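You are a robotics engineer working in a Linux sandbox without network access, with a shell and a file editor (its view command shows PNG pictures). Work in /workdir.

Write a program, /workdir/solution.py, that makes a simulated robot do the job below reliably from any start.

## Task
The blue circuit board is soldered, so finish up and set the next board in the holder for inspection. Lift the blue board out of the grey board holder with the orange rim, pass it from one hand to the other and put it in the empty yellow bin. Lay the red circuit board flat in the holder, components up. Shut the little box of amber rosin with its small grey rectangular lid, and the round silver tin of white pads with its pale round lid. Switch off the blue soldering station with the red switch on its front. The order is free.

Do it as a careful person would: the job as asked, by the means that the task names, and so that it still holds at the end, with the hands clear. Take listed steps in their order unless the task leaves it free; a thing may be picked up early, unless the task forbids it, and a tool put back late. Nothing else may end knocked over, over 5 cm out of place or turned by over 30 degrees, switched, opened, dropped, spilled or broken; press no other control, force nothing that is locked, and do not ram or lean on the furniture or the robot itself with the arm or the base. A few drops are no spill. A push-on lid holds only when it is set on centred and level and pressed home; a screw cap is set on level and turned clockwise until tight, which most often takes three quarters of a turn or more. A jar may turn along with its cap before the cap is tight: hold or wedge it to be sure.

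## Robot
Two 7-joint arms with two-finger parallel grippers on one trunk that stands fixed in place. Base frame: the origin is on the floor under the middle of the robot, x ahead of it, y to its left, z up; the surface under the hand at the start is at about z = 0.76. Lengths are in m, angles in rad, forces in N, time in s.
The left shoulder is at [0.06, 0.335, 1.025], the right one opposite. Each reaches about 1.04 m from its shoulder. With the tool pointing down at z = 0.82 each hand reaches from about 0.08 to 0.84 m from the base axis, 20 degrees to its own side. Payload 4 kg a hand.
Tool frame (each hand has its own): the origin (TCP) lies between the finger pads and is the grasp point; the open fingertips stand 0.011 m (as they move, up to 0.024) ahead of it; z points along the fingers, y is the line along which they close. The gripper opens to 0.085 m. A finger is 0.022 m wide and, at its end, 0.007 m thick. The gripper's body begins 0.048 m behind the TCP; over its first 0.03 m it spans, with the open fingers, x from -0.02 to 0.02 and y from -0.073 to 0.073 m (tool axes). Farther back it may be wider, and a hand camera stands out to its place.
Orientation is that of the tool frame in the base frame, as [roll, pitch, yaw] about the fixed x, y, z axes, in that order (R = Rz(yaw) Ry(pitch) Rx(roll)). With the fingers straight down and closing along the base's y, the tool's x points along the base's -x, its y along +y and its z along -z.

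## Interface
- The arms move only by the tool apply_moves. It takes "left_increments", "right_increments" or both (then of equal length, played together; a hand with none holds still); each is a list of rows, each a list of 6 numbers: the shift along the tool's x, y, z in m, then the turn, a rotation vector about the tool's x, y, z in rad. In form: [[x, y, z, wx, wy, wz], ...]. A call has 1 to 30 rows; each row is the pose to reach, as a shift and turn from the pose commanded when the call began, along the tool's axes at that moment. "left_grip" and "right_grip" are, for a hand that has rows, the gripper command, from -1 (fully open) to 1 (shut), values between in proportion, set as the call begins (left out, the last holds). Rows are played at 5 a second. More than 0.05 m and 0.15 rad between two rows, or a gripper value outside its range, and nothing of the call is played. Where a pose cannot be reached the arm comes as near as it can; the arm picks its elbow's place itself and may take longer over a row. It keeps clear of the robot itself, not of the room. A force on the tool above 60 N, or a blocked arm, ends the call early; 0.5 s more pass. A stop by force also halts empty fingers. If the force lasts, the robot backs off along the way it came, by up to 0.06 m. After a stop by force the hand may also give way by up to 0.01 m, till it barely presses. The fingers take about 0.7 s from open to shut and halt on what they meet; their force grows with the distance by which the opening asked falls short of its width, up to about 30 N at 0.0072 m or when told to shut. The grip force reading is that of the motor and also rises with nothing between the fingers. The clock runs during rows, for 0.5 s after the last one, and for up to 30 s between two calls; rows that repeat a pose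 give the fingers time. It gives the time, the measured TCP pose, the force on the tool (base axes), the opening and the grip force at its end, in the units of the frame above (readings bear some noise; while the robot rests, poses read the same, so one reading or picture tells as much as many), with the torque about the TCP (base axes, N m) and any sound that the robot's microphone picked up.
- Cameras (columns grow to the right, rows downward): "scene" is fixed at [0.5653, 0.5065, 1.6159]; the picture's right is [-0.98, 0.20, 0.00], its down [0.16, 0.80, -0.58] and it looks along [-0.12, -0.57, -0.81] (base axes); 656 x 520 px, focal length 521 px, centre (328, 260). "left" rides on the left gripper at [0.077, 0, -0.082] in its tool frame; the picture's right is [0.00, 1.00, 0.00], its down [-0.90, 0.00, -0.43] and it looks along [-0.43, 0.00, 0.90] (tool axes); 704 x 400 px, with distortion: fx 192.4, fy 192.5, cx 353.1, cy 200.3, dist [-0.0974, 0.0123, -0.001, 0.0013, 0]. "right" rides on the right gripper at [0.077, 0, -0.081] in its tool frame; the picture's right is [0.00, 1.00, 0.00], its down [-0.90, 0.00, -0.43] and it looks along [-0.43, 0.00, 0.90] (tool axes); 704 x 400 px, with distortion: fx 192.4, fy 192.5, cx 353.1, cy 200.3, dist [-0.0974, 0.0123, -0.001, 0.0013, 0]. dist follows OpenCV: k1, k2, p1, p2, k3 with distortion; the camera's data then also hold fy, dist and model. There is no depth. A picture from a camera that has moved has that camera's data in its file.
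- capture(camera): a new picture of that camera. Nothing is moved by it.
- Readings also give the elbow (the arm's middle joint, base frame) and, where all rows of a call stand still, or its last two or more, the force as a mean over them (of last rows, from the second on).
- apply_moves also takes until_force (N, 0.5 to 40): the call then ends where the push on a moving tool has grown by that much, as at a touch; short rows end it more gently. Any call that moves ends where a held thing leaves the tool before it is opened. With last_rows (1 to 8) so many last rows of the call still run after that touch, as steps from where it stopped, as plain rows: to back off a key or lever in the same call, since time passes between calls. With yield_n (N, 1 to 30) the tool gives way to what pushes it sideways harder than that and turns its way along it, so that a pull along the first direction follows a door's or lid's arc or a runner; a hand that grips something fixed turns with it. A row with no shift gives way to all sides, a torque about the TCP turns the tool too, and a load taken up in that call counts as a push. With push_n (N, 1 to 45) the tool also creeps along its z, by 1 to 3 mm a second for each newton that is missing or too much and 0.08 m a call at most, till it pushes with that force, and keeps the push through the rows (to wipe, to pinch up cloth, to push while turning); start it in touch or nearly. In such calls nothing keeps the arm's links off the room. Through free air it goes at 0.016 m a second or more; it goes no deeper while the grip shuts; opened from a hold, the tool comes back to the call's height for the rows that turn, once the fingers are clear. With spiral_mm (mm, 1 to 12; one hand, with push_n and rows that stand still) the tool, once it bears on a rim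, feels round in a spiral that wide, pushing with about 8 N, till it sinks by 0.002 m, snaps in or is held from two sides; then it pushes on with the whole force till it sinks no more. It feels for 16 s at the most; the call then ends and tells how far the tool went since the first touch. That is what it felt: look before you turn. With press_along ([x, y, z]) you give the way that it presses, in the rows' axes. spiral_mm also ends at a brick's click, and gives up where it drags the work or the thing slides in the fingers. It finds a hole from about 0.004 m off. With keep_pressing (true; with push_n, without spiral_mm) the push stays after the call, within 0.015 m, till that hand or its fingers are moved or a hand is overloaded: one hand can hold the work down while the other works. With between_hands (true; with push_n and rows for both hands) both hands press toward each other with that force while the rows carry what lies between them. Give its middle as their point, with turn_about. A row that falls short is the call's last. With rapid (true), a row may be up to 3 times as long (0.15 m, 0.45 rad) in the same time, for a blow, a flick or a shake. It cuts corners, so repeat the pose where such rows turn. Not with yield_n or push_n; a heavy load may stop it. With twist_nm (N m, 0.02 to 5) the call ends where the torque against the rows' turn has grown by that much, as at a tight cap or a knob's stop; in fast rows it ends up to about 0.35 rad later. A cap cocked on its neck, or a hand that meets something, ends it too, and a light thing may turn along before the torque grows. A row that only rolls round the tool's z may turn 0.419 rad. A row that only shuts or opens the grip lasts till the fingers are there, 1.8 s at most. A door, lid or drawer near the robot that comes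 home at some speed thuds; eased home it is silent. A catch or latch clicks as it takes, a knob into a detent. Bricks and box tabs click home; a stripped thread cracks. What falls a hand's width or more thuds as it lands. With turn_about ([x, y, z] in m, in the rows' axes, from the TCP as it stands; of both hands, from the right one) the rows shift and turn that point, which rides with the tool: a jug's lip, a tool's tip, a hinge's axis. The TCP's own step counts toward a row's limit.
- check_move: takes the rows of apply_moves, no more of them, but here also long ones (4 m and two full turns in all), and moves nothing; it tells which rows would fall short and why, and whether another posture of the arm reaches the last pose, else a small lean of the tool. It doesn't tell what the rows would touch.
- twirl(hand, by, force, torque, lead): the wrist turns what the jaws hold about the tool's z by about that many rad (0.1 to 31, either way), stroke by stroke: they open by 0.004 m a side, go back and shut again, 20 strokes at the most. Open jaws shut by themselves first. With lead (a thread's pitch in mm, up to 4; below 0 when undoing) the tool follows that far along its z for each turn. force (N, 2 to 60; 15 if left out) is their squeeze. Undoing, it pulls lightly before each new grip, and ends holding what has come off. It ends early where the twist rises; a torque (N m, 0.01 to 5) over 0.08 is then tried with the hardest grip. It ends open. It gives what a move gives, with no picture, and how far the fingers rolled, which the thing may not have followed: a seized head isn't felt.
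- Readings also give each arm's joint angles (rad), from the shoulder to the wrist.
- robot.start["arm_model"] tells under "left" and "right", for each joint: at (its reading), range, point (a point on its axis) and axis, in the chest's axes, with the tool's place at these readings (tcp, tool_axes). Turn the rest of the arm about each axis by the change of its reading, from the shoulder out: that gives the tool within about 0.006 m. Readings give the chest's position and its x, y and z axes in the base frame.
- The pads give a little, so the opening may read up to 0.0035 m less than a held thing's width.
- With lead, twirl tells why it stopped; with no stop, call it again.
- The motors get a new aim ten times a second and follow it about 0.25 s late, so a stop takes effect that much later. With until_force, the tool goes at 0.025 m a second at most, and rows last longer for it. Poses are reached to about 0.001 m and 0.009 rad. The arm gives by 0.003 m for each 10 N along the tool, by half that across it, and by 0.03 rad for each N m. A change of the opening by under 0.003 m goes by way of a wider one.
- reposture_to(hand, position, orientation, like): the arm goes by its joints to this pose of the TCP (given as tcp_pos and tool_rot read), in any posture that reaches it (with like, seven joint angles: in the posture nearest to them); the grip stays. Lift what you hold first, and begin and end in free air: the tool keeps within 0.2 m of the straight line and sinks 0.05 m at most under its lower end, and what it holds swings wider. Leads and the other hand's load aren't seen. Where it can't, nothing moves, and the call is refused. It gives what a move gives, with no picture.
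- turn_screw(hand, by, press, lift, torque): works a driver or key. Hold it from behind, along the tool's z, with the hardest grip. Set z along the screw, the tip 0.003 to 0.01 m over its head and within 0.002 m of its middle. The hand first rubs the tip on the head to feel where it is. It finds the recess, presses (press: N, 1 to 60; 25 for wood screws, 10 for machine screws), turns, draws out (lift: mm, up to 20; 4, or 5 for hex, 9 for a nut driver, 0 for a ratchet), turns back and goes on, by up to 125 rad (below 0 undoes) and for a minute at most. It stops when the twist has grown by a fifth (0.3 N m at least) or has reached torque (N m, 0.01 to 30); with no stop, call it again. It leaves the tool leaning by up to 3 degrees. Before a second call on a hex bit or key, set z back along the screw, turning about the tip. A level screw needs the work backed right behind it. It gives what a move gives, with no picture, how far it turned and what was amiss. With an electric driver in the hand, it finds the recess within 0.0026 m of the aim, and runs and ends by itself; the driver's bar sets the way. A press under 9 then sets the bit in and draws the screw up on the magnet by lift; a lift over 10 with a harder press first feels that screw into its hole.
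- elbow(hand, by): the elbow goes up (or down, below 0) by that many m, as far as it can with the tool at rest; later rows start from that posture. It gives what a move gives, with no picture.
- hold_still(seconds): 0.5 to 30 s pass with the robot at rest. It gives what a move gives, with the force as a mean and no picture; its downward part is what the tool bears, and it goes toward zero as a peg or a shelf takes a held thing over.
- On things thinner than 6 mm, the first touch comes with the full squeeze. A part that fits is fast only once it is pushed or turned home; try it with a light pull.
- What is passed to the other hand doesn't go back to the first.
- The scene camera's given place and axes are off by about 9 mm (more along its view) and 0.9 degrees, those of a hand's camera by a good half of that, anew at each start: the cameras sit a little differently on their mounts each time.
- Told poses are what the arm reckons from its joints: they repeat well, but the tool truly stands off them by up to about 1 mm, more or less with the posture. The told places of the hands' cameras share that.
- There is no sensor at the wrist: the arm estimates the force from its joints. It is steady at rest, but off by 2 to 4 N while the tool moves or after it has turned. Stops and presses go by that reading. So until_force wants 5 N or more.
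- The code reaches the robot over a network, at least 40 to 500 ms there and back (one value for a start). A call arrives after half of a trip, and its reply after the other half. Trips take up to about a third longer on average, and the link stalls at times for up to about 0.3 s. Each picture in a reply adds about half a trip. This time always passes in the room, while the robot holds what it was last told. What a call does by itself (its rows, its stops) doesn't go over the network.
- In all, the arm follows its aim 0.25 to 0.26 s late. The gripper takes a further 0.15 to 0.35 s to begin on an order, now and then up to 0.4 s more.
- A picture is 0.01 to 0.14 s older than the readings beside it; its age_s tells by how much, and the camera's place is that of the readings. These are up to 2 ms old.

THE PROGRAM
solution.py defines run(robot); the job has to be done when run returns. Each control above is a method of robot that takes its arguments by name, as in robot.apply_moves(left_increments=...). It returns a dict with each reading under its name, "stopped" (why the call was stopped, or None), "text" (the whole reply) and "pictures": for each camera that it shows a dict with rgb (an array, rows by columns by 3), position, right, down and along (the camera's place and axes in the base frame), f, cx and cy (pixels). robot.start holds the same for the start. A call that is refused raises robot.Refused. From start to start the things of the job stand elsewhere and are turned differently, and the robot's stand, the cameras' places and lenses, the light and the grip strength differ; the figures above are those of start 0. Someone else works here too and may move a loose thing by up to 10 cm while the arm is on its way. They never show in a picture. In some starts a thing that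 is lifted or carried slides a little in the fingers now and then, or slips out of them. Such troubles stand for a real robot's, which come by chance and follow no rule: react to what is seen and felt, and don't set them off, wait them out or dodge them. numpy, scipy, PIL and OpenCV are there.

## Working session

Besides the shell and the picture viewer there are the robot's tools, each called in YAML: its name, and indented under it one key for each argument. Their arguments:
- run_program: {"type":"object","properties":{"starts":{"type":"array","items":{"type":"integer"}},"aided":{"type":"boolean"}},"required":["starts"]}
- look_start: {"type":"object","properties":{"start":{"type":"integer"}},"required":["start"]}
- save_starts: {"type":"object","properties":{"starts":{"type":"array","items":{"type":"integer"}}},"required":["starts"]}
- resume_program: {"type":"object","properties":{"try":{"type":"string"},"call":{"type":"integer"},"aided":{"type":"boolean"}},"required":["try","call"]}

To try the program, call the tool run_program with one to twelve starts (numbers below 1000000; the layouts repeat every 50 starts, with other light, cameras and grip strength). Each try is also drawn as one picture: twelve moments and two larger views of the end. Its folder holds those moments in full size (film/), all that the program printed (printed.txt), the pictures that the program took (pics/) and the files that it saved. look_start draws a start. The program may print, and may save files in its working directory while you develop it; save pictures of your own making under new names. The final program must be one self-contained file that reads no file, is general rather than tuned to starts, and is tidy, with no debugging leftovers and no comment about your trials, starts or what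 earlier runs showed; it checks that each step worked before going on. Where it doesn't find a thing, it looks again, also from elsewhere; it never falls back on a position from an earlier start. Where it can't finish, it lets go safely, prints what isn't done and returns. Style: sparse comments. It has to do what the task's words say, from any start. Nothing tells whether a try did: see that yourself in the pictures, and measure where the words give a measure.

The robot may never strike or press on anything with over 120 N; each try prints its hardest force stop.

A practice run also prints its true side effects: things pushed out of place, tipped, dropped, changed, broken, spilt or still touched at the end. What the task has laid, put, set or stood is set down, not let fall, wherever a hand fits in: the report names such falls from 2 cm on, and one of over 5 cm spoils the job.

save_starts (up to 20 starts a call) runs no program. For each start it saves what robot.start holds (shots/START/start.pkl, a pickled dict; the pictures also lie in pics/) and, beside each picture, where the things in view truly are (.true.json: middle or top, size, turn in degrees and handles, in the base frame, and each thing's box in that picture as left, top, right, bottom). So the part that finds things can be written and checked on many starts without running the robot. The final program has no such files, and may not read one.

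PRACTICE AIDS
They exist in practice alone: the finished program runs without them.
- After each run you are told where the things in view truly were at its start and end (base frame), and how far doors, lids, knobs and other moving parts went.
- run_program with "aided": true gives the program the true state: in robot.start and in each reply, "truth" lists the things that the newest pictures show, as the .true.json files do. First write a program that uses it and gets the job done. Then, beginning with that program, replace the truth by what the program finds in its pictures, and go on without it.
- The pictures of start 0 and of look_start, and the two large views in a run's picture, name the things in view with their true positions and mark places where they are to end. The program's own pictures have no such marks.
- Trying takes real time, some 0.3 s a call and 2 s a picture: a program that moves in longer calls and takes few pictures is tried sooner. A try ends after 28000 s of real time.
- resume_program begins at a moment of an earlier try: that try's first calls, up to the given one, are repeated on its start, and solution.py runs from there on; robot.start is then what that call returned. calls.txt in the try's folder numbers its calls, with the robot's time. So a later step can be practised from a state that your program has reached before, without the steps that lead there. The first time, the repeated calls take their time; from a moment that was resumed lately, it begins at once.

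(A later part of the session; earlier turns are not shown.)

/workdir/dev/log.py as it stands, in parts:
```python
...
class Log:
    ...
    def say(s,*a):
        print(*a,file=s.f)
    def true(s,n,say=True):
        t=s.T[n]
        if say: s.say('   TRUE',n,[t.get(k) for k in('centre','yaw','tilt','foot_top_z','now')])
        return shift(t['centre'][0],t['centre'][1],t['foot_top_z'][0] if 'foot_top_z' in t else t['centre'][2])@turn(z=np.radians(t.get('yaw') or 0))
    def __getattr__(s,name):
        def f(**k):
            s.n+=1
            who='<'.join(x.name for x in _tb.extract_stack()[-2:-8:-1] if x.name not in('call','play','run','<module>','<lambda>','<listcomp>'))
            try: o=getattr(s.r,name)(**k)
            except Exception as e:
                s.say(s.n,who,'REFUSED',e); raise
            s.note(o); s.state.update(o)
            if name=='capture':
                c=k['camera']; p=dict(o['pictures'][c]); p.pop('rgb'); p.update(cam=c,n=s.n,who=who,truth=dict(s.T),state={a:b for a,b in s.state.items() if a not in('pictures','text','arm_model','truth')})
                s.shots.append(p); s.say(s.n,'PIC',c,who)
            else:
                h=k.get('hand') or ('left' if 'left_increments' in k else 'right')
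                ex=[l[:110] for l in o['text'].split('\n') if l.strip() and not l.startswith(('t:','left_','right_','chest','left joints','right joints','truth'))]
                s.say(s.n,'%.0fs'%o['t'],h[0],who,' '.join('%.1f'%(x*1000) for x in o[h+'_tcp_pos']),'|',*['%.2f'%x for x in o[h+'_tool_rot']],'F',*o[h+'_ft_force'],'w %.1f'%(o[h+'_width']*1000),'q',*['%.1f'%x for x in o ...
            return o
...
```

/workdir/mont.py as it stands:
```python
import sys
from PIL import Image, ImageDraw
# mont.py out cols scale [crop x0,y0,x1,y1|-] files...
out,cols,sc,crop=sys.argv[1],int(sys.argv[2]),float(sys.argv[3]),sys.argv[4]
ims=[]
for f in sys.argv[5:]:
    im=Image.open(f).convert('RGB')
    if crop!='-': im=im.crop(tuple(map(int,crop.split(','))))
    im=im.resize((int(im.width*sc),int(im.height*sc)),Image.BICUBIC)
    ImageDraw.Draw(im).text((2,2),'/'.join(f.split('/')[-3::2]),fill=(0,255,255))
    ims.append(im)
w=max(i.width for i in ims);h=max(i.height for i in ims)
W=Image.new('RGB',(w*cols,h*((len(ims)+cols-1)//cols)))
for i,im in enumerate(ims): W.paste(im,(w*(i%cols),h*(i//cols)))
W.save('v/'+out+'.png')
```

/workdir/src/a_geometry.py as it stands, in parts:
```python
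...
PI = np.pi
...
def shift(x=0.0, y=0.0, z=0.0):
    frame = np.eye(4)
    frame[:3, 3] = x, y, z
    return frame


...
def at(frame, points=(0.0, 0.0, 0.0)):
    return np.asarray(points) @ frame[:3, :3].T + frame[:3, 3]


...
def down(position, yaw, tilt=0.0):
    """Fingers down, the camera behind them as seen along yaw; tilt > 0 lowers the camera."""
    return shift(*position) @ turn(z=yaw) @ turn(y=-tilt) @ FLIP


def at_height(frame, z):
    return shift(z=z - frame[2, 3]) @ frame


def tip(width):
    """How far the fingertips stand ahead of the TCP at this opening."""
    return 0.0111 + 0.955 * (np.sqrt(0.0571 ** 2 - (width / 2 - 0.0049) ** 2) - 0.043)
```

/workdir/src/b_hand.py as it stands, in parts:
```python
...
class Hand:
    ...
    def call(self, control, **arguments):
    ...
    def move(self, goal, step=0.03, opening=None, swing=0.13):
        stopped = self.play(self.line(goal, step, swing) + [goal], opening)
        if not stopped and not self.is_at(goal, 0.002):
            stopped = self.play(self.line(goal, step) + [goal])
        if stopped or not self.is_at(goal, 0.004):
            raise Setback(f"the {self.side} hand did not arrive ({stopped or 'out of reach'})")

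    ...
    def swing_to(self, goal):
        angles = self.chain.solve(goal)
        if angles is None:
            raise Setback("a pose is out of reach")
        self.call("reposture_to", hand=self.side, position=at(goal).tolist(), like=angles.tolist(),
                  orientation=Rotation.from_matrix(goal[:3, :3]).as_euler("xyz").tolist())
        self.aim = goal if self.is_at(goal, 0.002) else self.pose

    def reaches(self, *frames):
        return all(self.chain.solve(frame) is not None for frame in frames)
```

```bash
cd /workdir && sed 's/ q [-0-9. ]*/ /' runs/008_start1/log.txt | cut -c1-130 | head -48; ls runs/008_start1/pics; python3 mont.py a 2 2.5 240,40,500,260 runs/008_start1/pics/*[1-9]_left.png
```

```text
['stopped', 'text', 't', 'left_tcp_pos', 'left_tool_rot', 'left_ft_force', 'left_wrist_torque', 'left_width', 'left_grip_force', '
1 PIC left look<go<_run_code
2 87s l move<go 619.9 70.1 823.2 | -3.14 0.00 -1.57 F -0.5 0.4 1.2 w 0.0 
3 90s l feel<go 619.8 69.9 803.4 | -3.14 0.00 -1.57 F 0.4 -0.1 -1.1 w 0.0 
4 92s l feel<go 611.9 69.5 803.5 | -3.14 0.00 -1.57 F 0.2 -0.8 0.1 w 0.0 
   TRUE salvaged circuit board [[0.579, 0.069, 0.782], -90.0, 6, [0.774, 0.79], None]
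   TRUE board holder [[0.578, 0.07, 0.77], -90.0, 0, [0.76, 0.78], None]
5 94s l feel<go 611.2 70.2 803.7 | -3.14 0.00 -1.57 F 0.1 -0.1 -0.3 w 0.0 
   TRUE salvaged circuit board [[0.578, 0.069, 0.782], -90.0, 6, [0.774, 0.79], None]
   TRUE board holder [[0.578, 0.07, 0.77], -90.0, 0, [0.76, 0.78], None]
6 95s l feel<go 609.9 69.6 804.0 | -3.14 0.00 -1.57 F -0.2 0.4 -0.5 w 0.0 
   TRUE salvaged circuit board [[0.578, 0.069, 0.78], -90.0, 1, [0.774, 0.786], None]
   TRUE board holder [[0.578, 0.07, 0.77], -90.0, 0, [0.76, 0.78], None]
7 96s l feel<go 608.8 70.1 803.6 | -3.14 0.00 -1.57 F 0.1 0.2 -0.7 w 0.0 
   TRUE salvaged circuit board [[0.578, 0.069, 0.78], -90.0, 1, [0.774, 0.786], None]
   TRUE board holder [[0.578, 0.07, 0.77], -90.0, 0, [0.76, 0.78], None]
8 97s l feel<go 607.5 69.4 803.7 | -3.14 0.00 -1.57 F 0.1 -0.1 0.4 w 0.0 
   TRUE salvaged circuit board [[0.578, 0.069, 0.78], -90.0, 1, [0.774, 0.786], None]
   TRUE board holder [[0.578, 0.07, 0.77], -90.0, 0, [0.76, 0.78], None]
9 98s l feel<go 607.0 69.8 803.8 | -3.14 0.00 -1.57 F 0.3 -0.5 0.2 w 0.0 
   TRUE salvaged circuit board [[0.578, 0.069, 0.78], -90.0, 1, [0.774, 0.786], None]
   TRUE board holder [[0.578, 0.07, 0.77], -90.0, 0, [0.76, 0.78], None]
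10 99s l feel<go 605.0 69.6 803.5 | -3.14 0.00 -1.57 F 0.5 0.8 0.1 w 0.0 
   TRUE salvaged circuit board [[0.578, 0.069, 0.78], -90.0, 1, [0.774, 0.786], None]
   TRUE board holder [[0.578, 0.07, 0.77], -90.0, 0, [0.76, 0.78], None]
11 100s l move<go 604.7 69.9 823.5 | -3.14 0.00 -1.57 F -0.8 0.3 0.0 w 0.0 
12 PIC left look<go<_run_code
13 101s l move<go 593.8 69.7 820.6 | -3.14 0.00 -1.57 F 0.6 -0.5 0.3 w 0.0 
14 107s l feel<go 593.7 69.7 800.2 | -3.14 0.00 -1.57 F -0.2 0.1 2.1 w 0.0 stopped in row 26 (left hand): the force on the tool ch
   TRUE salvaged circuit board [[0.578, 0.069, 0.779], -90.0, 0, [0.774, 0.785], None]
15 110s l press<go 593.7 69.5 799.9 | -3.14 0.00 -1.57 F -3.3 1.7 9.8 w 0.0 
   TRUE salvaged circuit board [[0.578, 0.069, 0.779], -90.0, 0, [0.774, 0.785], None]
16 112s l press<go 593.8 69.2 799.7 | -3.14 0.00 -1.57 F -6.5 3.5 19.3 w 0.0 
   TRUE salvaged circuit board [[0.578, 0.069, 0.779], -90.0, 0, [0.774, 0.785], None]
17 114s l move<go 594.5 70.0 828.5 | -3.14 -0.01 -1.57 F -1.1 0.5 0.6 w 85.2 
18 115s l move<go 593.4 69.7 840.8 | 3.14 0.01 -1.58 F -0.4 1.6 1.1 w 85.2 
19 PIC left look<go<_run_code
   TRUE salvaged circuit board [[0.578, 0.069, 0.779], -90.0, 0, [0.774, 0.785], None]
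   TRUE board holder [[0.578, 0.07, 0.77], -90.0, 0, [0.76, 0.78], None]
20 116s l move<go 575.2 147.2 800.0 | 3.14 0.01 -1.58 F 0.2 1.6 0.5 w 85.2 
21 PIC left look<go<_run_code
057_left.json
057_left.png
070_left.json
070_left.png
079_left.json
079_left.png
081_left.json
081_left.png
```

View /workdir/v/a.png

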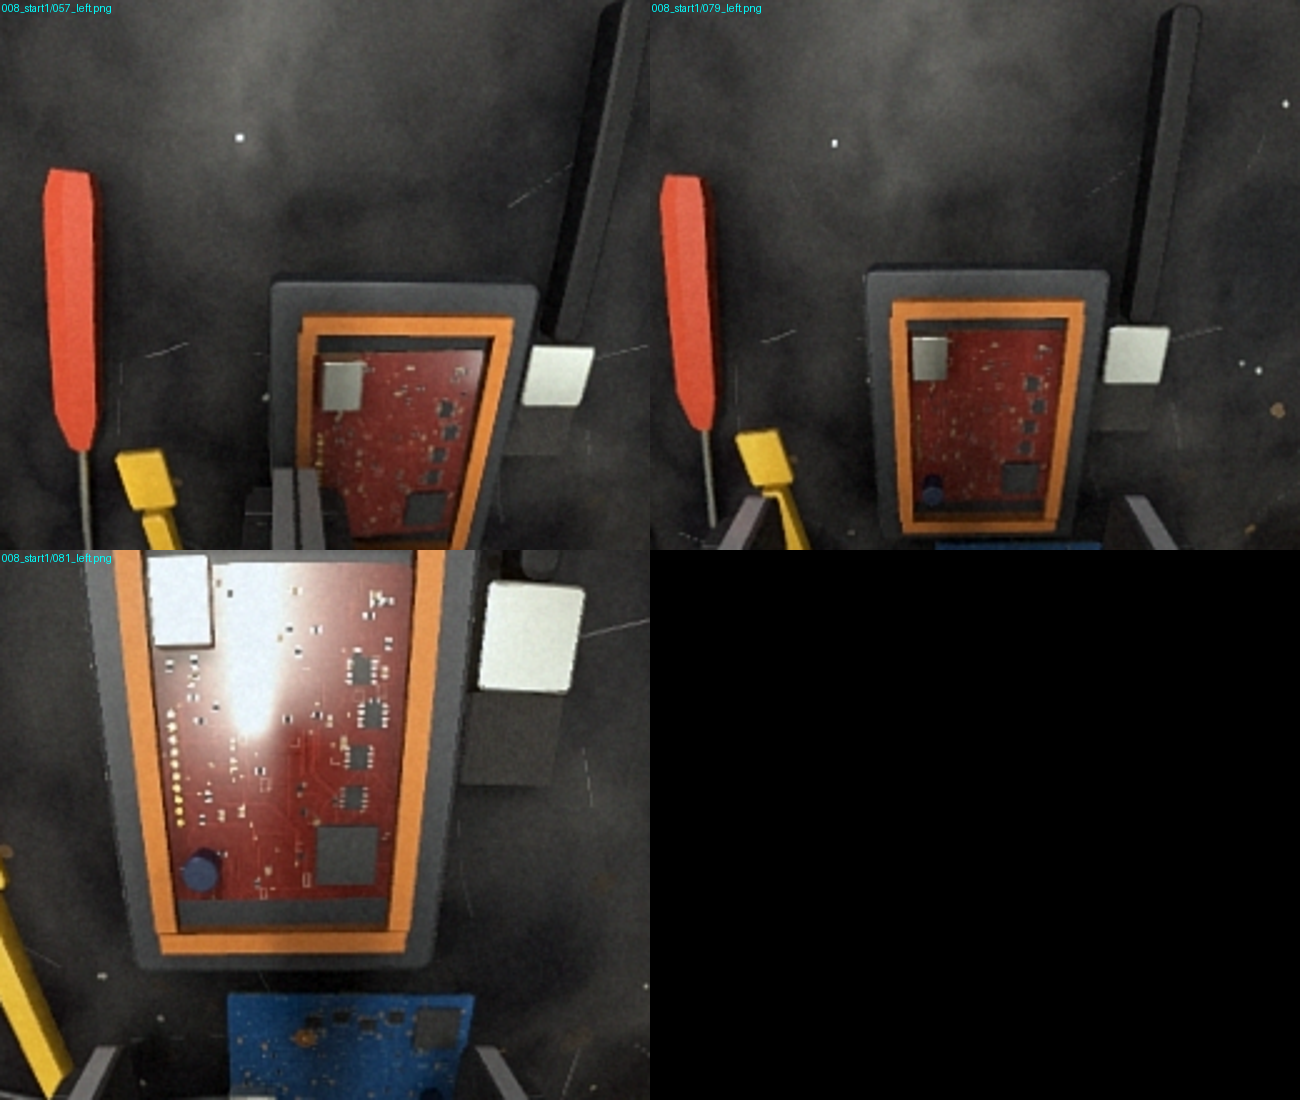

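```bash
cd /workdir && sed -i "s/p=dict(o\['pictures'\]\[c\]); p.pop('rgb');/p=dict(o['pictures'][c]); p['rgb']=cv2.imencode('.png',np.asarray(p['rgb']))[1];/" dev/log.py && sed -i "s/'<listcomp>'))/'<listcomp>','_run_code','go','_run_module_code','run_path','main'))/" dev/log.py && cat > dev/e3.py <<'E'

def run(robot):
    L=Log(robot)
    try: go(L)
    except Exception: L.say(_tb.format_exc())
    finally: L.close()
SURVEY={'left':[(0.42,0.33,0.97,0.5,0),(0.42,0.10,0.92,0.3,0),(0.58,0.12,0.90,0.8,0),(0.42,0.05,0.89,1.5,0),(0.55,0.18,0.90,2.3,0),(0.60,0.12,0.90,PI,-0.9),(0.50,0.10,0.89,PI,-0.4),(0.42,0.20,0.94,4.3,0)],
'right':[(0.45,-0.05,0.90,-0.2,0),(0.60,-0.10,0.90,-0.4,0),(0.60,-0.28,0.90,-0.6,0),(0.56,-0.36,0.90,-1.6,0),(0.52,-0.20,0.89,-2.4,0),(0.60,-0.12,0.89,PI,-0.9),(0.52,-0.25,0.89,PI,-0.4),(0.50,0.0,0.90,-4.3,0)]}
def go(L):
    rd=dict(L.start); l,r=Hand(L,'left',rd),Hand(L,'right',rd)
    def survey(h):
        for x,y,z,a,t in SURVEY[h.side]:
            h.move(down((x,y,z),a,t),0.04); h.call('capture',camera=h.side)
    def close(h,name,z,yaw,op):
        T=L.true(name); g=down((*at(T)[:2],0.88),yaw)
        if at(T)[0]-at(L.true('board holder'))[0]>0.12 or not h.reaches(g@shift(y=0.03),g@shift(y=-0.03)): return
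        for s in (-1,1):
            h.move(g@shift(y=0.03*s),opening=op); h.call('capture',camera=h.side); L.shots[-1]['tag']=name
        h.move(at_height(g,z+0.02+tip(op))); h.call('capture',camera=h.side); L.shots[-1]['tag']=name; h.move(g)
    l.swing_to(down((0.36,0.45,1.05),1.5)); r.swing_to(down((0.42,-0.15,1.0),-0.3))
    survey(r)
    close(r,'blue power board',0.785,-0.5,0.018); close(r,'rosin box lid',0.764,-1.57,0.026); close(r,'rosin box',0.775,-0.7,0.02)
    r.move(down((0.40,-0.42,1.05),-1.5)); survey(l)
    close(l,'alcohol tin lid',0.79,0.5,0.072); close(l,'alcohol pad tin',0.79,0.7,0.063); close(l,'salvaged circuit board',0.771,2,0.018); close(l,'board holder',0.785,2.5,0.018)
E
cat src/a_geometry.py src/b_hand.py dev/log.py dev/e3.py > solution.py
```

```text
(no output)
```

run_program:
  starts: [52,107,13,33,170,5,67,9]
  aided: true

```text
start 52: the program ran to its end; ended at 97 s after 78 calls; force stops 0; side effects: none; picture: runs/009_start52/film.png
truly, at the start (base frame, m): blue power board middle [0.63, 0.12, 0.779], turned -90.0 degrees; yellow parts bin middle [0.354, 0.473, 0.79], turned -178.0 degrees; salvaged circuit board middle [0.482, 0.149, 0.765], turned -123.0 degrees; board holder bed top [0.63, 0.12, 0.774], turned -90.0 degrees; rosin box middle [0.681, -0.2, 0.766], turned -100.0 degrees; alcohol pad tin middle [0.372, 0.051, 0.771], turned 167.0 degrees; soldering station switch middle [0.793, 0.134, 0.803], turned to 12.0 degrees (shut -12.0, open 12.0); solder reel middle [0.5, 0.513, 0.793], turned -90.0 degrees; battery lock slider middle [0.359, -0.181, 0.791], slid to 0.0 (shut 0.0, open 0.003); rechargeable cell middle [0.616, 0.364, 0.767], turned -82.0 degrees; rechargeable cell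 middle [0.628, 0.331, 0.767], turned -113.0 degrees; laptop fan wheel middle [0.399, -0.204, 0.785], turned to 0.0 degrees (shut 0.0, open 360.0); alcohol tin lid middle [0.37, 0.12, 0.761], turned -90.0 degrees; drive caddy middle [0.516, -0.244, 0.785], turned -96.0 degrees; card reader middle [0.576, -0.14, 0.764], turned 77.0 degrees; hard drive middle [0.618, 0.446, 0.764], turned -11.0 degrees
truly, at the end (base frame, m): blue power board middle [0.63, 0.12, 0.779], turned -90.0 degrees; yellow parts bin middle [0.354, 0.473, 0.79], turned -178.0 degrees; salvaged circuit board middle [0.482, 0.149, 0.765], turned -123.0 degrees; board holder bed top [0.63, 0.12, 0.774], turned -90.0 degrees; rosin box middle [0.681, -0.2, 0.766], turned -100.0 degrees; alcohol pad tin middle [0.372, 0.051, 0.771], turned 167.0 degrees; soldering station switch middle [0.793, 0.134, 0.803], turned to 12.0 degrees (shut -12.0, open 12.0); board holder middle [0.63, 0.12, 0.77], turned -90.0 degrees; dust brush middle [0.574, 0.058, 0.765], turned 90.0 degrees; cross screwdriver middle [0.733, 0.11, 0.768], turned 82.0 degrees; paste spreader middle [0.71, 0.18, 0.764], turned -82.0 degrees; iron cord middle [0.67, 0.245, 0.771]; iron heat dial middle [0.783, 0.174, 0.8], turned to -120.0 degrees (shut -120.0, open 120.0); paste pot lid middle [0.8, 0.055, 0.78], turned -90.0 degrees; soldering iron middle [0.756, 0.29, 0.803], turned -90.0 degrees; thermal paste pot middle [0.8, 0.055, 0.769], turned -90.0 degrees
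truly, parts that move: soldering station switch turns from -12 (shut) to 12 (open) degrees: 12 at the start, 12 to 12 on the way, 12 at the end; battery lock slider slides from 0 (shut) to 3 (open) mm: 0 at the start, 0 to 0 on the way, 0 at the end; laptop fan wheel turns from 0 (shut) to 360 (open) degrees: 0 at the start, 0 to 0 on the way, 0 at the end; pad enter key slides from 0 (shut) to 3 (open) mm: -0 at the start, -0 to -0 on the way, -0 at the end; pad plus key slides from 0 (shut) to 3 (open) mm: -0 at the start, -0 to -0 on the way, -0 at the end; pad full stop key slides from 0 (shut) to 3 (open) mm: -0 at the start, -0 to -0 on the way, -0 at the end; pad minus key slides from 0 (shut) to 3 (open) mm: -0 at the start, -0 to -0 on the way, -0 at the end; pad three key slides from 0 (shut) to 3 (open) mm: -0 at the start, -0 to -0 on the way, -0 at the end

start 107: the program ran to its end; ended at 110 s after 86 calls; force stops 0; side effects: none; picture: runs/009_start107/film.png
truly, at the start (base frame, m): blue power board middle [0.53, 0.12, 0.779], turned -90.0 degrees; yellow parts bin middle [0.341, 0.363, 0.79], turned -112.0 degrees; salvaged circuit board middle [0.246, 0.026, 0.765], turned -128.0 degrees; board holder bed top [0.53, 0.12, 0.774], turned -90.0 degrees; rosin box middle [0.521, -0.3, 0.766], turned 147.0 degrees; alcohol pad tin middle [0.385, 0.141, 0.771], turned 93.0 degrees; soldering iron middle [0.656, 0.29, 0.803], turned -90.0 degrees; rechargeable cell middle [0.528, 0.331, 0.767], turned -113.0 degrees; iron cord middle [0.57, 0.245, 0.771]; rechargeable cell middle [0.516, 0.364, 0.767], turned -82.0 degrees; brass wool middle [0.64, 0.363, 0.779], slid to -0.0 (shut 0.0, open 0.011); iron stand middle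 [0.65, 0.29, 0.786], turned -90.0 degrees; brass wool tip cleaner middle [0.64, 0.363, 0.773], turned -90.0 degrees; paste spreader middle [0.61, 0.18, 0.764], turned -82.0 degrees; iron heat dial middle [0.683, 0.174, 0.8], turned to -120.0 degrees (shut -120.0, open 120.0); hard drive middle [0.518, 0.446, 0.764], turned -11.0 degrees
truly, at the end (base frame, m): blue power board middle [0.53, 0.12, 0.779], turned -90.0 degrees; yellow parts bin middle [0.341, 0.363, 0.79], turned -112.0 degrees; salvaged circuit board middle [0.246, 0.026, 0.765], turned -128.0 degrees; board holder bed top [0.53, 0.12, 0.774], turned -90.0 degrees; rosin box middle [0.521, -0.3, 0.766], turned 147.0 degrees; alcohol pad tin middle [0.385, 0.141, 0.771], turned 93.0 degrees; soldering station switch middle [0.693, 0.134, 0.803], turned to 12.0 degrees (shut -12.0, open 12.0); board holder middle [0.53, 0.12, 0.77], turned -90.0 degrees; dust brush middle [0.474, 0.058, 0.765], turned 90.0 degrees; paste spreader middle [0.61, 0.18, 0.764], turned -82.0 degrees; cross screwdriver middle [0.633, 0.11, 0.768], turned 82.0 degrees; iron cord middle [0.57, 0.245, 0.771]; iron heat dial middle [0.683, 0.174, 0.8], turned to -120.0 degrees (shut -120.0, open 120.0); paste pot lid middle [0.7, 0.055, 0.78], turned -90.0 degrees; soldering iron middle [0.656, 0.29, 0.803], turned -90.0 degrees; thermal paste pot middle [0.7, 0.055, 0.769], turned -90.0 degrees
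truly, parts that move: brass wool slides from 0 (shut) to 11 (open) mm: -0 at the start, -0 to -0 on the way, -0 at the end; iron heat dial turns from -120 (shut) to 120 (open) degrees: -120 at the start, -120 to -120 on the way, -120 at the end; pad minus key slides from 0 (shut) to 3 (open) mm: -0 at the start, -0 to -0 on the way, -0 at the end; pad plus key slides from 0 (shut) to 3 (open) mm: -0 at the start, -0 to -0 on the way, -0 at the end; pad star key slides from 0 (shut) to 3 (open) mm: -0 at the start, -0 to -0 on the way, -0 at the end; pad enter key slides from 0 (shut) to 3 (open) mm: -0 at the start, -0 to -0 on the way, -0 at the end; pad nine key slides from 0 (shut) to 3 (open) mm: -0 at the start, -0 to -0 on the way, -0 at the end; pad six key slides from 0 (shut) to 3 (open) mm: -0 at the start, -0 to -0 on the way, -0 at the end

start 13: the program ran to its end; ended at 104 s after 78 calls; force stops 0; side effects: none; picture: runs/009_start13/film.png
truly, at the start (base frame, m): blue power board middle [0.58, 0.17, 0.779], turned -90.0 degrees; yellow parts bin middle [0.326, 0.339, 0.79], turned 70.0 degrees; salvaged circuit board middle [0.332, 0.01, 0.765], turned -20.0 degrees; board holder bed top [0.58, 0.17, 0.774], turned -90.0 degrees; rosin box middle [0.592, -0.325, 0.766], turned -159.0 degrees; alcohol pad tin middle [0.49, 0.318, 0.771], turned -132.0 degrees; soldering station switch middle [0.743, 0.184, 0.803], turned to 12.0 degrees (shut -12.0, open 12.0); drive caddy middle [0.466, -0.194, 0.785], turned -96.0 degrees; laptop fan wheel middle [0.349, -0.154, 0.785], turned to 0.0 degrees (shut 0.0, open 360.0); battery lock slider middle [0.309, -0.131, 0.791], slid to 0.0 (shut 0.0, open 0.003); board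 holder middle [0.58, 0.17, 0.77], turned -90.0 degrees; iron cord middle [0.62, 0.295, 0.771]; dust brush middle [0.524, 0.108, 0.765], turned 90.0 degrees; card reader middle [0.526, -0.09, 0.764], turned 77.0 degrees; rechargeable cell middle [0.578, 0.381, 0.767], turned -113.0 degrees; soldering iron middle [0.706, 0.34, 0.803], turned -90.0 degrees
truly, at the end (base frame, m): blue power board middle [0.58, 0.17, 0.779], turned -90.0 degrees; yellow parts bin middle [0.326, 0.339, 0.79], turned 70.0 degrees; salvaged circuit board middle [0.332, 0.01, 0.765], turned -20.0 degrees; board holder bed top [0.58, 0.17, 0.774], turned -90.0 degrees; rosin box middle [0.592, -0.325, 0.766], turned -159.0 degrees; alcohol pad tin middle [0.49, 0.318, 0.771], turned -132.0 degrees; soldering station switch middle [0.743, 0.184, 0.803], turned to 12.0 degrees (shut -12.0, open 12.0); board holder middle [0.58, 0.17, 0.77], turned -90.0 degrees; dust brush middle [0.524, 0.108, 0.765], turned 90.0 degrees; cross screwdriver middle [0.683, 0.16, 0.768], turned 82.0 degrees; paste spreader middle [0.66, 0.23, 0.764], turned -82.0 degrees; iron cord middle [0.62, 0.295, 0.771]; iron heat dial middle [0.733, 0.224, 0.8], turned to -120.0 degrees (shut -120.0, open 120.0); paste pot lid middle [0.75, 0.105, 0.78], turned -90.0 degrees; soldering iron middle [0.706, 0.34, 0.803], turned -90.0 degrees; thermal paste pot middle [0.75, 0.105, 0.769], turned -90.0 degrees
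truly, parts that move: soldering station switch turns from -12 (shut) to 12 (open) degrees: 12 at the start, 12 to 12 on the way, 12 at the end; laptop fan wheel turns from 0 (shut) to 360 (open) degrees: 0 at the start, 0 to 0 on the way, 0 at the end; battery lock slider slides from 0 (shut) to 3 (open) mm: 0 at the start, 0 to 0 on the way, 0 at the end; pad plus key slides from 0 (shut) to 3 (open) mm: -0 at the start, -0 to -0 on the way, -0 at the end; pad minus key slides from 0 (shut) to 3 (open) mm: -0 at the start, -0 to -0 on the way, -0 at the end; pad enter key slides from 0 (shut) to 3 (open) mm: -0 at the start, -0 to -0 on the way, -0 at the end; pad six key slides from 0 (shut) to 3 (open) mm: -0 at the start, -0 to -0 on the way, -0 at the end; laptop lid turns from 0 (shut) to 130 (open) degrees: -0 at the start, -0 to -0 on the way, -0 at the end

start 33: the program ran to its end; ended at 120 s after 78 calls; force stops 0; side effects: none; picture: runs/009_start33/film.png
truly, at the start (base frame, m): blue power board middle [0.63, 0.17, 0.779], turned -90.0 degrees; yellow parts bin middle [0.382, 0.279, 0.79], turned -93.0 degrees; salvaged circuit board middle [0.393, 0.021, 0.765], turned 172.0 degrees; board holder bed top [0.63, 0.17, 0.774], turned -90.0 degrees; rosin box middle [0.68, -0.232, 0.766], turned 62.0 degrees; alcohol pad tin middle [0.413, 0.105, 0.771], turned 83.0 degrees; soldering station switch middle [0.793, 0.184, 0.803], turned to 12.0 degrees (shut -12.0, open 12.0); alcohol tin lid middle [0.37, 0.17, 0.761], turned -90.0 degrees; rechargeable cell middle [0.628, 0.381, 0.767], turned -113.0 degrees; dust brush middle [0.574, 0.108, 0.765], turned 90.0 degrees; board holder middle [0.63, 0.17, 0.77],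 turned -90.0 degrees; iron cord middle [0.67, 0.295, 0.771]; rechargeable cell middle [0.616, 0.414, 0.767], turned -82.0 degrees; battery lock slider middle [0.359, -0.131, 0.791], slid to 0.0 (shut 0.0, open 0.003); laptop fan wheel middle [0.399, -0.154, 0.785], turned to 0.0 degrees (shut 0.0, open 360.0); soldering iron middle [0.756, 0.34, 0.803], turned -90.0 degrees
truly, at the end (base frame, m): blue power board middle [0.63, 0.17, 0.779], turned -90.0 degrees; yellow parts bin middle [0.382, 0.279, 0.79], turned -93.0 degrees; salvaged circuit board middle [0.393, 0.021, 0.765], turned 172.0 degrees; board holder bed top [0.63, 0.17, 0.774], turned -90.0 degrees; rosin box middle [0.68, -0.232, 0.766], turned 62.0 degrees; alcohol pad tin middle [0.413, 0.105, 0.771], turned 83.0 degrees; soldering station switch middle [0.793, 0.184, 0.803], turned to 12.0 degrees (shut -12.0, open 12.0); board holder middle [0.63, 0.17, 0.77], turned -90.0 degrees; dust brush middle [0.574, 0.108, 0.765], turned 90.0 degrees; cross screwdriver middle [0.733, 0.16, 0.768], turned 82.0 degrees; paste spreader middle [0.71, 0.23, 0.764], turned -82.0 degrees; iron cord middle [0.67, 0.295, 0.771]; iron heat dial middle [0.783, 0.224, 0.8], turned to -120.0 degrees (shut -120.0, open 120.0); paste pot lid middle [0.8, 0.105, 0.78], turned -90.0 degrees; soldering iron middle [0.756, 0.34, 0.803], turned -90.0 degrees; thermal paste pot middle [0.8, 0.105, 0.769], turned -90.0 degrees
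truly, parts that move: soldering station switch turns from -12 (shut) to 12 (open) degrees: 12 at the start, 12 to 12 on the way, 12 at the end; battery lock slider slides from 0 (shut) to 3 (open) mm: 0 at the start, 0 to 0 on the way, 0 at the end; laptop fan wheel turns from 0 (shut) to 360 (open) degrees: 0 at the start, 0 to 0 on the way, 0 at the end; pad enter key slides from 0 (shut) to 3 (open) mm: -0 at the start, -0 to -0 on the way, -0 at the end; pad plus key slides from 0 (shut) to 3 (open) mm: -0 at the start, -0 to -0 on the way, -0 at the end; pad minus key slides from 0 (shut) to 3 (open) mm: -0 at the start, -0 to -0 on the way, -0 at the end; pad full stop key slides from 0 (shut) to 3 (open) mm: -0 at the start, -0 to -0 on the way, -0 at the end; pad three key slides from 0 (shut) to 3 (open) mm: -0 at the start, -0 to -0 on the way, -0 at the end

start 170: the program ran to its end; ended at 83 s after 71 calls; force stops 0; side effects: none; picture: runs/009_start170/film.png
truly, at the start (base frame, m): blue power board middle [0.58, 0.12, 0.779], turned -90.0 degrees; yellow parts bin middle [0.406, 0.346, 0.79], turned 90.0 degrees; salvaged circuit board middle [0.46, 0.027, 0.765], turned -85.0 degrees; board holder bed top [0.58, 0.12, 0.774], turned -90.0 degrees; rosin box middle [0.698, -0.018, 0.766], turned -175.0 degrees; alcohol pad tin middle [0.423, 0.149, 0.771], turned 102.0 degrees; soldering station switch middle [0.743, 0.134, 0.803], turned to 12.0 degrees (shut -12.0, open 12.0); card reader middle [0.526, -0.14, 0.764], turned 77.0 degrees; laptop fan wheel middle [0.349, -0.204, 0.785], turned to 0.0 degrees (shut 0.0, open 360.0); battery lock slider middle [0.309, -0.181, 0.791], slid to 0.0 (shut 0.0, open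 0.003); drive caddy middle [0.466, -0.244, 0.785], turned -96.0 degrees; rechargeable cell middle [0.578, 0.331, 0.767], turned -113.0 degrees; rechargeable cell middle [0.566, 0.364, 0.767], turned -82.0 degrees; iron cord middle [0.62, 0.245, 0.771]; soldering iron middle [0.706, 0.29, 0.803], turned -90.0 degrees; dust brush middle [0.524, 0.058, 0.765], turned 90.0 degrees
truly, at the end (base frame, m): blue power board middle [0.58, 0.12, 0.779], turned -90.0 degrees; yellow parts bin middle [0.406, 0.346, 0.79], turned 90.0 degrees; salvaged circuit board middle [0.46, 0.027, 0.765], turned -85.0 degrees; board holder bed top [0.58, 0.12, 0.774], turned -90.0 degrees; rosin box middle [0.698, -0.018, 0.766], turned -175.0 degrees; alcohol pad tin middle [0.458, 0.188, 0.771], turned 105.0 degrees; soldering station switch middle [0.743, 0.134, 0.803], turned to 12.0 degrees (shut -12.0, open 12.0); board holder middle [0.58, 0.12, 0.77], turned -90.0 degrees; dust brush middle [0.524, 0.058, 0.765], turned 90.0 degrees; cross screwdriver middle [0.683, 0.11, 0.768], turned 82.0 degrees; paste spreader middle [0.66, 0.18, 0.764], turned -82.0 degrees; iron cord middle [0.62, 0.245, 0.771]; iron heat dial middle [0.733, 0.174, 0.8], turned to -120.0 degrees (shut -120.0, open 120.0); paste pot lid middle [0.75, 0.055, 0.78], turned -90.0 degrees; soldering iron middle [0.706, 0.29, 0.803], turned -90.0 degrees; thermal paste pot middle [0.75, 0.055, 0.769], turned -90.0 degrees
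truly, parts that move: soldering station switch turns from -12 (shut) to 12 (open) degrees: 12 at the start, 12 to 12 on the way, 12 at the end; laptop fan wheel turns from 0 (shut) to 360 (open) degrees: 0 at the start, 0 to 0 on the way, 0 at the end; battery lock slider slides from 0 (shut) to 3 (open) mm: 0 at the start, 0 to 0 on the way, 0 at the end; pad plus key slides from 0 (shut) to 3 (open) mm: -0 at the start, -0 to -0 on the way, -0 at the end; pad minus key slides from 0 (shut) to 3 (open) mm: -0 at the start, -0 to -0 on the way, -0 at the end; pad enter key slides from 0 (shut) to 3 (open) mm: -0 at the start, -0 to -0 on the way, -0 at the end; pad six key slides from 0 (shut) to 3 (open) mm: -0 at the start, -0 to -0 on the way, -0 at the end; pad nine key slides from 0 (shut) to 3 (open) mm: -0 at the start, -0 to -0 on the way, -0 at the end

start 5: the program ran to its end; ended at 97 s after 71 calls; force stops 0; side effects: none; picture: runs/009_start5/film.png
truly, at the start (base frame, m): blue power board middle [0.63, 0.12, 0.779], turned -90.0 degrees; yellow parts bin middle [0.37, 0.344, 0.79], turned 12.0 degrees; salvaged circuit board middle [0.487, 0.023, 0.765], turned 166.0 degrees; board holder bed top [0.63, 0.12, 0.774], turned -90.0 degrees; rosin box middle [0.922, -0.188, 0.766], turned -145.0 degrees; alcohol pad tin middle [0.477, 0.15, 0.771], turned 56.0 degrees; soldering station switch middle [0.793, 0.134, 0.803], turned to 12.0 degrees (shut -12.0, open 12.0); rechargeable cell middle [0.628, 0.331, 0.767], turned -113.0 degrees; rechargeable cell middle [0.616, 0.364, 0.767], turned -82.0 degrees; alcohol tin lid middle [0.37, 0.12, 0.761], turned -90.0 degrees; iron cord middle [0.67, 0.245, 0.771];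 battery lock slider middle [0.359, -0.181, 0.791], slid to 0.0 (shut 0.0, open 0.003); board holder middle [0.63, 0.12, 0.77], turned -90.0 degrees; soldering iron middle [0.756, 0.29, 0.803], turned -90.0 degrees; laptop fan wheel middle [0.399, -0.204, 0.785], turned to 0.0 degrees (shut 0.0, open 360.0); dust brush middle [0.574, 0.058, 0.765], turned 90.0 degrees
truly, at the end (base frame, m): blue power board middle [0.63, 0.12, 0.779], turned -90.0 degrees; yellow parts bin middle [0.37, 0.344, 0.79], turned 12.0 degrees; salvaged circuit board middle [0.487, 0.023, 0.765], turned 166.0 degrees; board holder bed top [0.63, 0.12, 0.774], turned -90.0 degrees; rosin box middle [0.922, -0.188, 0.766], turned -145.0 degrees; alcohol pad tin middle [0.477, 0.15, 0.771], turned 56.0 degrees; soldering station switch middle [0.793, 0.134, 0.803], turned to 12.0 degrees (shut -12.0, open 12.0); board holder middle [0.63, 0.12, 0.77], turned -90.0 degrees; dust brush middle [0.574, 0.058, 0.765], turned 90.0 degrees; cross screwdriver middle [0.733, 0.11, 0.768], turned 82.0 degrees; paste spreader middle [0.71, 0.18, 0.764], turned -82.0 degrees; iron cord middle [0.67, 0.245, 0.771]; iron heat dial middle [0.783, 0.174, 0.8], turned to -120.0 degrees (shut -120.0, open 120.0); paste pot lid middle [0.8, 0.055, 0.78], turned -90.0 degrees; soldering iron middle [0.756, 0.29, 0.803], turned -90.0 degrees; thermal paste pot middle [0.8, 0.055, 0.769], turned -90.0 degrees
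truly, parts that move: soldering station switch turns from -12 (shut) to 12 (open) degrees: 12 at the start, 12 to 12 on the way, 12 at the end; battery lock slider slides from 0 (shut) to 3 (open) mm: 0 at the start, 0 to 0 on the way, 0 at the end; laptop fan wheel turns from 0 (shut) to 360 (open) degrees: 0 at the start, 0 to 0 on the way, 0 at the end; pad enter key slides from 0 (shut) to 3 (open) mm: -0 at the start, -0 to -0 on the way, -0 at the end; pad plus key slides from 0 (shut) to 3 (open) mm: -0 at the start, -0 to -0 on the way, -0 at the end; pad full stop key slides from 0 (shut) to 3 (open) mm: -0 at the start, -0 to -0 on the way, -0 at the end; pad minus key slides from 0 (shut) to 3 (open) mm: -0 at the start, -0 to -0 on the way, -0 at the end; pad three key slides from 0 (shut) to 3 (open) mm: -0 at the start, -0 to -0 on the way, -0 at the end

start 67: the program ran to its end; ended at 112 s after 71 calls; force stops 0; side effects: none; picture: runs/009_start67/film.png
truly, at the start (base frame, m): blue power board middle [0.58, 0.12, 0.779], turned -90.0 degrees; yellow parts bin middle [0.375, 0.352, 0.79], turned 31.0 degrees; salvaged circuit board middle [0.308, 0.002, 0.765], turned -39.0 degrees; board holder bed top [0.58, 0.12, 0.774], turned -90.0 degrees; rosin box middle [0.805, -0.155, 0.766], turned -99.0 degrees; alcohol pad tin middle [0.419, 0.068, 0.771], turned 113.0 degrees; soldering station switch middle [0.743, 0.134, 0.803], turned to 12.0 degrees (shut -12.0, open 12.0); drive caddy middle [0.467, -0.244, 0.785], turned -96.0 degrees; laptop fan wheel middle [0.349, -0.204, 0.785], turned to 0.0 degrees (shut 0.0, open 360.0); battery lock slider middle [0.309, -0.181, 0.791], slid to 0.0 (shut 0.0, open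 0.003); card reader middle [0.526, -0.14, 0.764], turned 77.0 degrees; rosin box lid middle [0.59, -0.23, 0.762], turned -90.0 degrees; memory module middle [0.354, -0.341, 0.786], turned -96.0 degrees; memory module middle [0.344, -0.34, 0.782], turned -96.0 degrees; laptop lid middle [0.384, -0.334, 0.764], turned to -0.0 degrees (shut 0.0, open 130.0); laptop middle [0.383, -0.334, 0.78], turned -96.0 degrees
truly, at the end (base frame, m): blue power board middle [0.58, 0.12, 0.779], turned -90.0 degrees; yellow parts bin middle [0.375, 0.352, 0.79], turned 31.0 degrees; salvaged circuit board middle [0.308, 0.002, 0.765], turned -39.0 degrees; board holder bed top [0.58, 0.12, 0.774], turned -90.0 degrees; rosin box middle [0.805, -0.155, 0.766], turned -99.0 degrees; alcohol pad tin middle [0.419, 0.068, 0.771], turned 113.0 degrees; soldering station switch middle [0.743, 0.134, 0.803], turned to 12.0 degrees (shut -12.0, open 12.0); board holder middle [0.58, 0.12, 0.77], turned -90.0 degrees; dust brush middle [0.524, 0.059, 0.765], turned 90.0 degrees; cross screwdriver middle [0.683, 0.11, 0.768], turned 82.0 degrees; paste spreader middle [0.66, 0.18, 0.764], turned -82.0 degrees; iron cord middle [0.62, 0.245, 0.771]; iron heat dial middle [0.733, 0.174, 0.8], turned to -120.0 degrees (shut -120.0, open 120.0); paste pot lid middle [0.75, 0.055, 0.78], turned -90.0 degrees; soldering iron middle [0.706, 0.29, 0.803], turned -90.0 degrees; thermal paste pot middle [0.75, 0.055, 0.769], turned -90.0 degrees
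truly, parts that move: soldering station switch turns from -12 (shut) to 12 (open) degrees: 12 at the start, 12 to 12 on the way, 12 at the end; laptop fan wheel turns from 0 (shut) to 360 (open) degrees: 0 at the start, 0 to 0 on the way, 0 at the end; battery lock slider slides from 0 (shut) to 3 (open) mm: 0 at the start, 0 to 0 on the way, 0 at the end; laptop lid turns from 0 (shut) to 130 (open) degrees: -0 at the start, -0 to -0 on the way, -0 at the end; pad plus key slides from 0 (shut) to 3 (open) mm: -0 at the start, -0 to -0 on the way, -0 at the end; pad minus key slides from 0 (shut) to 3 (open) mm: -0 at the start, -0 to -0 on the way, -0 at the end; pad enter key slides from 0 (shut) to 3 (open) mm: -0 at the start, -0 to -0 on the way, -0 at the end; pad six key slides from 0 (shut) to 3 (open) mm: -0 at the start, -0 to -0 on the way, -0 at the end

start 9: the program ran to its end; ended at 106 s after 79 calls; force stops 0; side effects: none; picture: runs/009_start9/film.png
truly, at the start (base frame, m): blue power board middle [0.53, 0.12, 0.779], turned -90.0 degrees; yellow parts bin middle [0.34, 0.255, 0.79], turned 98.0 degrees; salvaged circuit board middle [0.392, 0.002, 0.765], turned -30.0 degrees; board holder bed top [0.53, 0.12, 0.774], turned -90.0 degrees; rosin box middle [0.847, -0.298, 0.766], turned -97.0 degrees; alcohol pad tin middle [0.385, 0.093, 0.771], turned -75.0 degrees; soldering station switch middle [0.693, 0.134, 0.803], turned to 12.0 degrees (shut -12.0, open 12.0); rechargeable cell middle [0.528, 0.331, 0.767], turned -113.0 degrees; soldering iron middle [0.656, 0.29, 0.803], turned -90.0 degrees; rechargeable cell middle [0.516, 0.364, 0.767], turned -82.0 degrees; iron cord middle [0.57, 0.245, 0.771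]; drive caddy middle [0.417, -0.244, 0.785], turned -96.0 degrees; laptop fan wheel middle [0.299, -0.204, 0.785], turned to 0.0 degrees (shut 0.0, open 360.0); hard drive middle [0.518, 0.446, 0.764], turned -11.0 degrees; brass wool middle [0.64, 0.363, 0.779], slid to -0.0 (shut 0.0, open 0.011); card reader middle [0.476, -0.14, 0.764], turned 77.0 degrees
truly, at the end (base frame, m): blue power board middle [0.53, 0.12, 0.779], turned -90.0 degrees; yellow parts bin middle [0.34, 0.255, 0.79], turned 98.0 degrees; salvaged circuit board middle [0.392, 0.002, 0.765], turned -30.0 degrees; board holder bed top [0.53, 0.12, 0.774], turned -90.0 degrees; rosin box middle [0.847, -0.298, 0.766], turned -97.0 degrees; alcohol pad tin middle [0.385, 0.093, 0.771], turned -75.0 degrees; board holder middle [0.53, 0.12, 0.77], turned -90.0 degrees; dust brush middle [0.474, 0.059, 0.765], turned 90.0 degrees; cross screwdriver middle [0.633, 0.11, 0.768], turned 82.0 degrees; paste spreader middle [0.61, 0.18, 0.764], turned -82.0 degrees; iron cord middle [0.57, 0.245, 0.771]; iron heat dial middle [0.683, 0.174, 0.8], turned to -120.0 degrees (shut -120.0, open 120.0); paste pot lid middle [0.7, 0.055, 0.78], turned -90.0 degrees; soldering iron middle [0.656, 0.29, 0.803], turned -90.0 degrees; iron stand middle [0.65, 0.29, 0.786], turned -90.0 degrees; rechargeable cell middle [0.528, 0.331, 0.767], turned -113.0 degrees
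truly, parts that move: soldering station switch turns from -12 (shut) to 12 (open) degrees: 12 at the start, 12 to 12 on the way, 12 at the end; laptop fan wheel turns from 0 (shut) to 360 (open) degrees: 0 at the start, 0 to 0 on the way, 0 at the end; brass wool slides from 0 (shut) to 11 (open) mm: -0 at the start, -0 to -0 on the way, -0 at the end; pad minus key slides from 0 (shut) to 3 (open) mm: -0 at the start, -0 to -0 on the way, -0 at the end; pad plus key slides from 0 (shut) to 3 (open) mm: -0 at the start, -0 to -0 on the way, -0 at the end; pad star key slides from 0 (shut) to 3 (open) mm: -0 at the start, -0 to -0 on the way, -0 at the end; pad enter key slides from 0 (shut) to 3 (open) mm: -0 at the start, -0 to -0 on the way, -0 at the end; pad nine key slides from 0 (shut) to 3 (open) mm: -0 at the start, -0 to -0 on the way, -0 at the end
```

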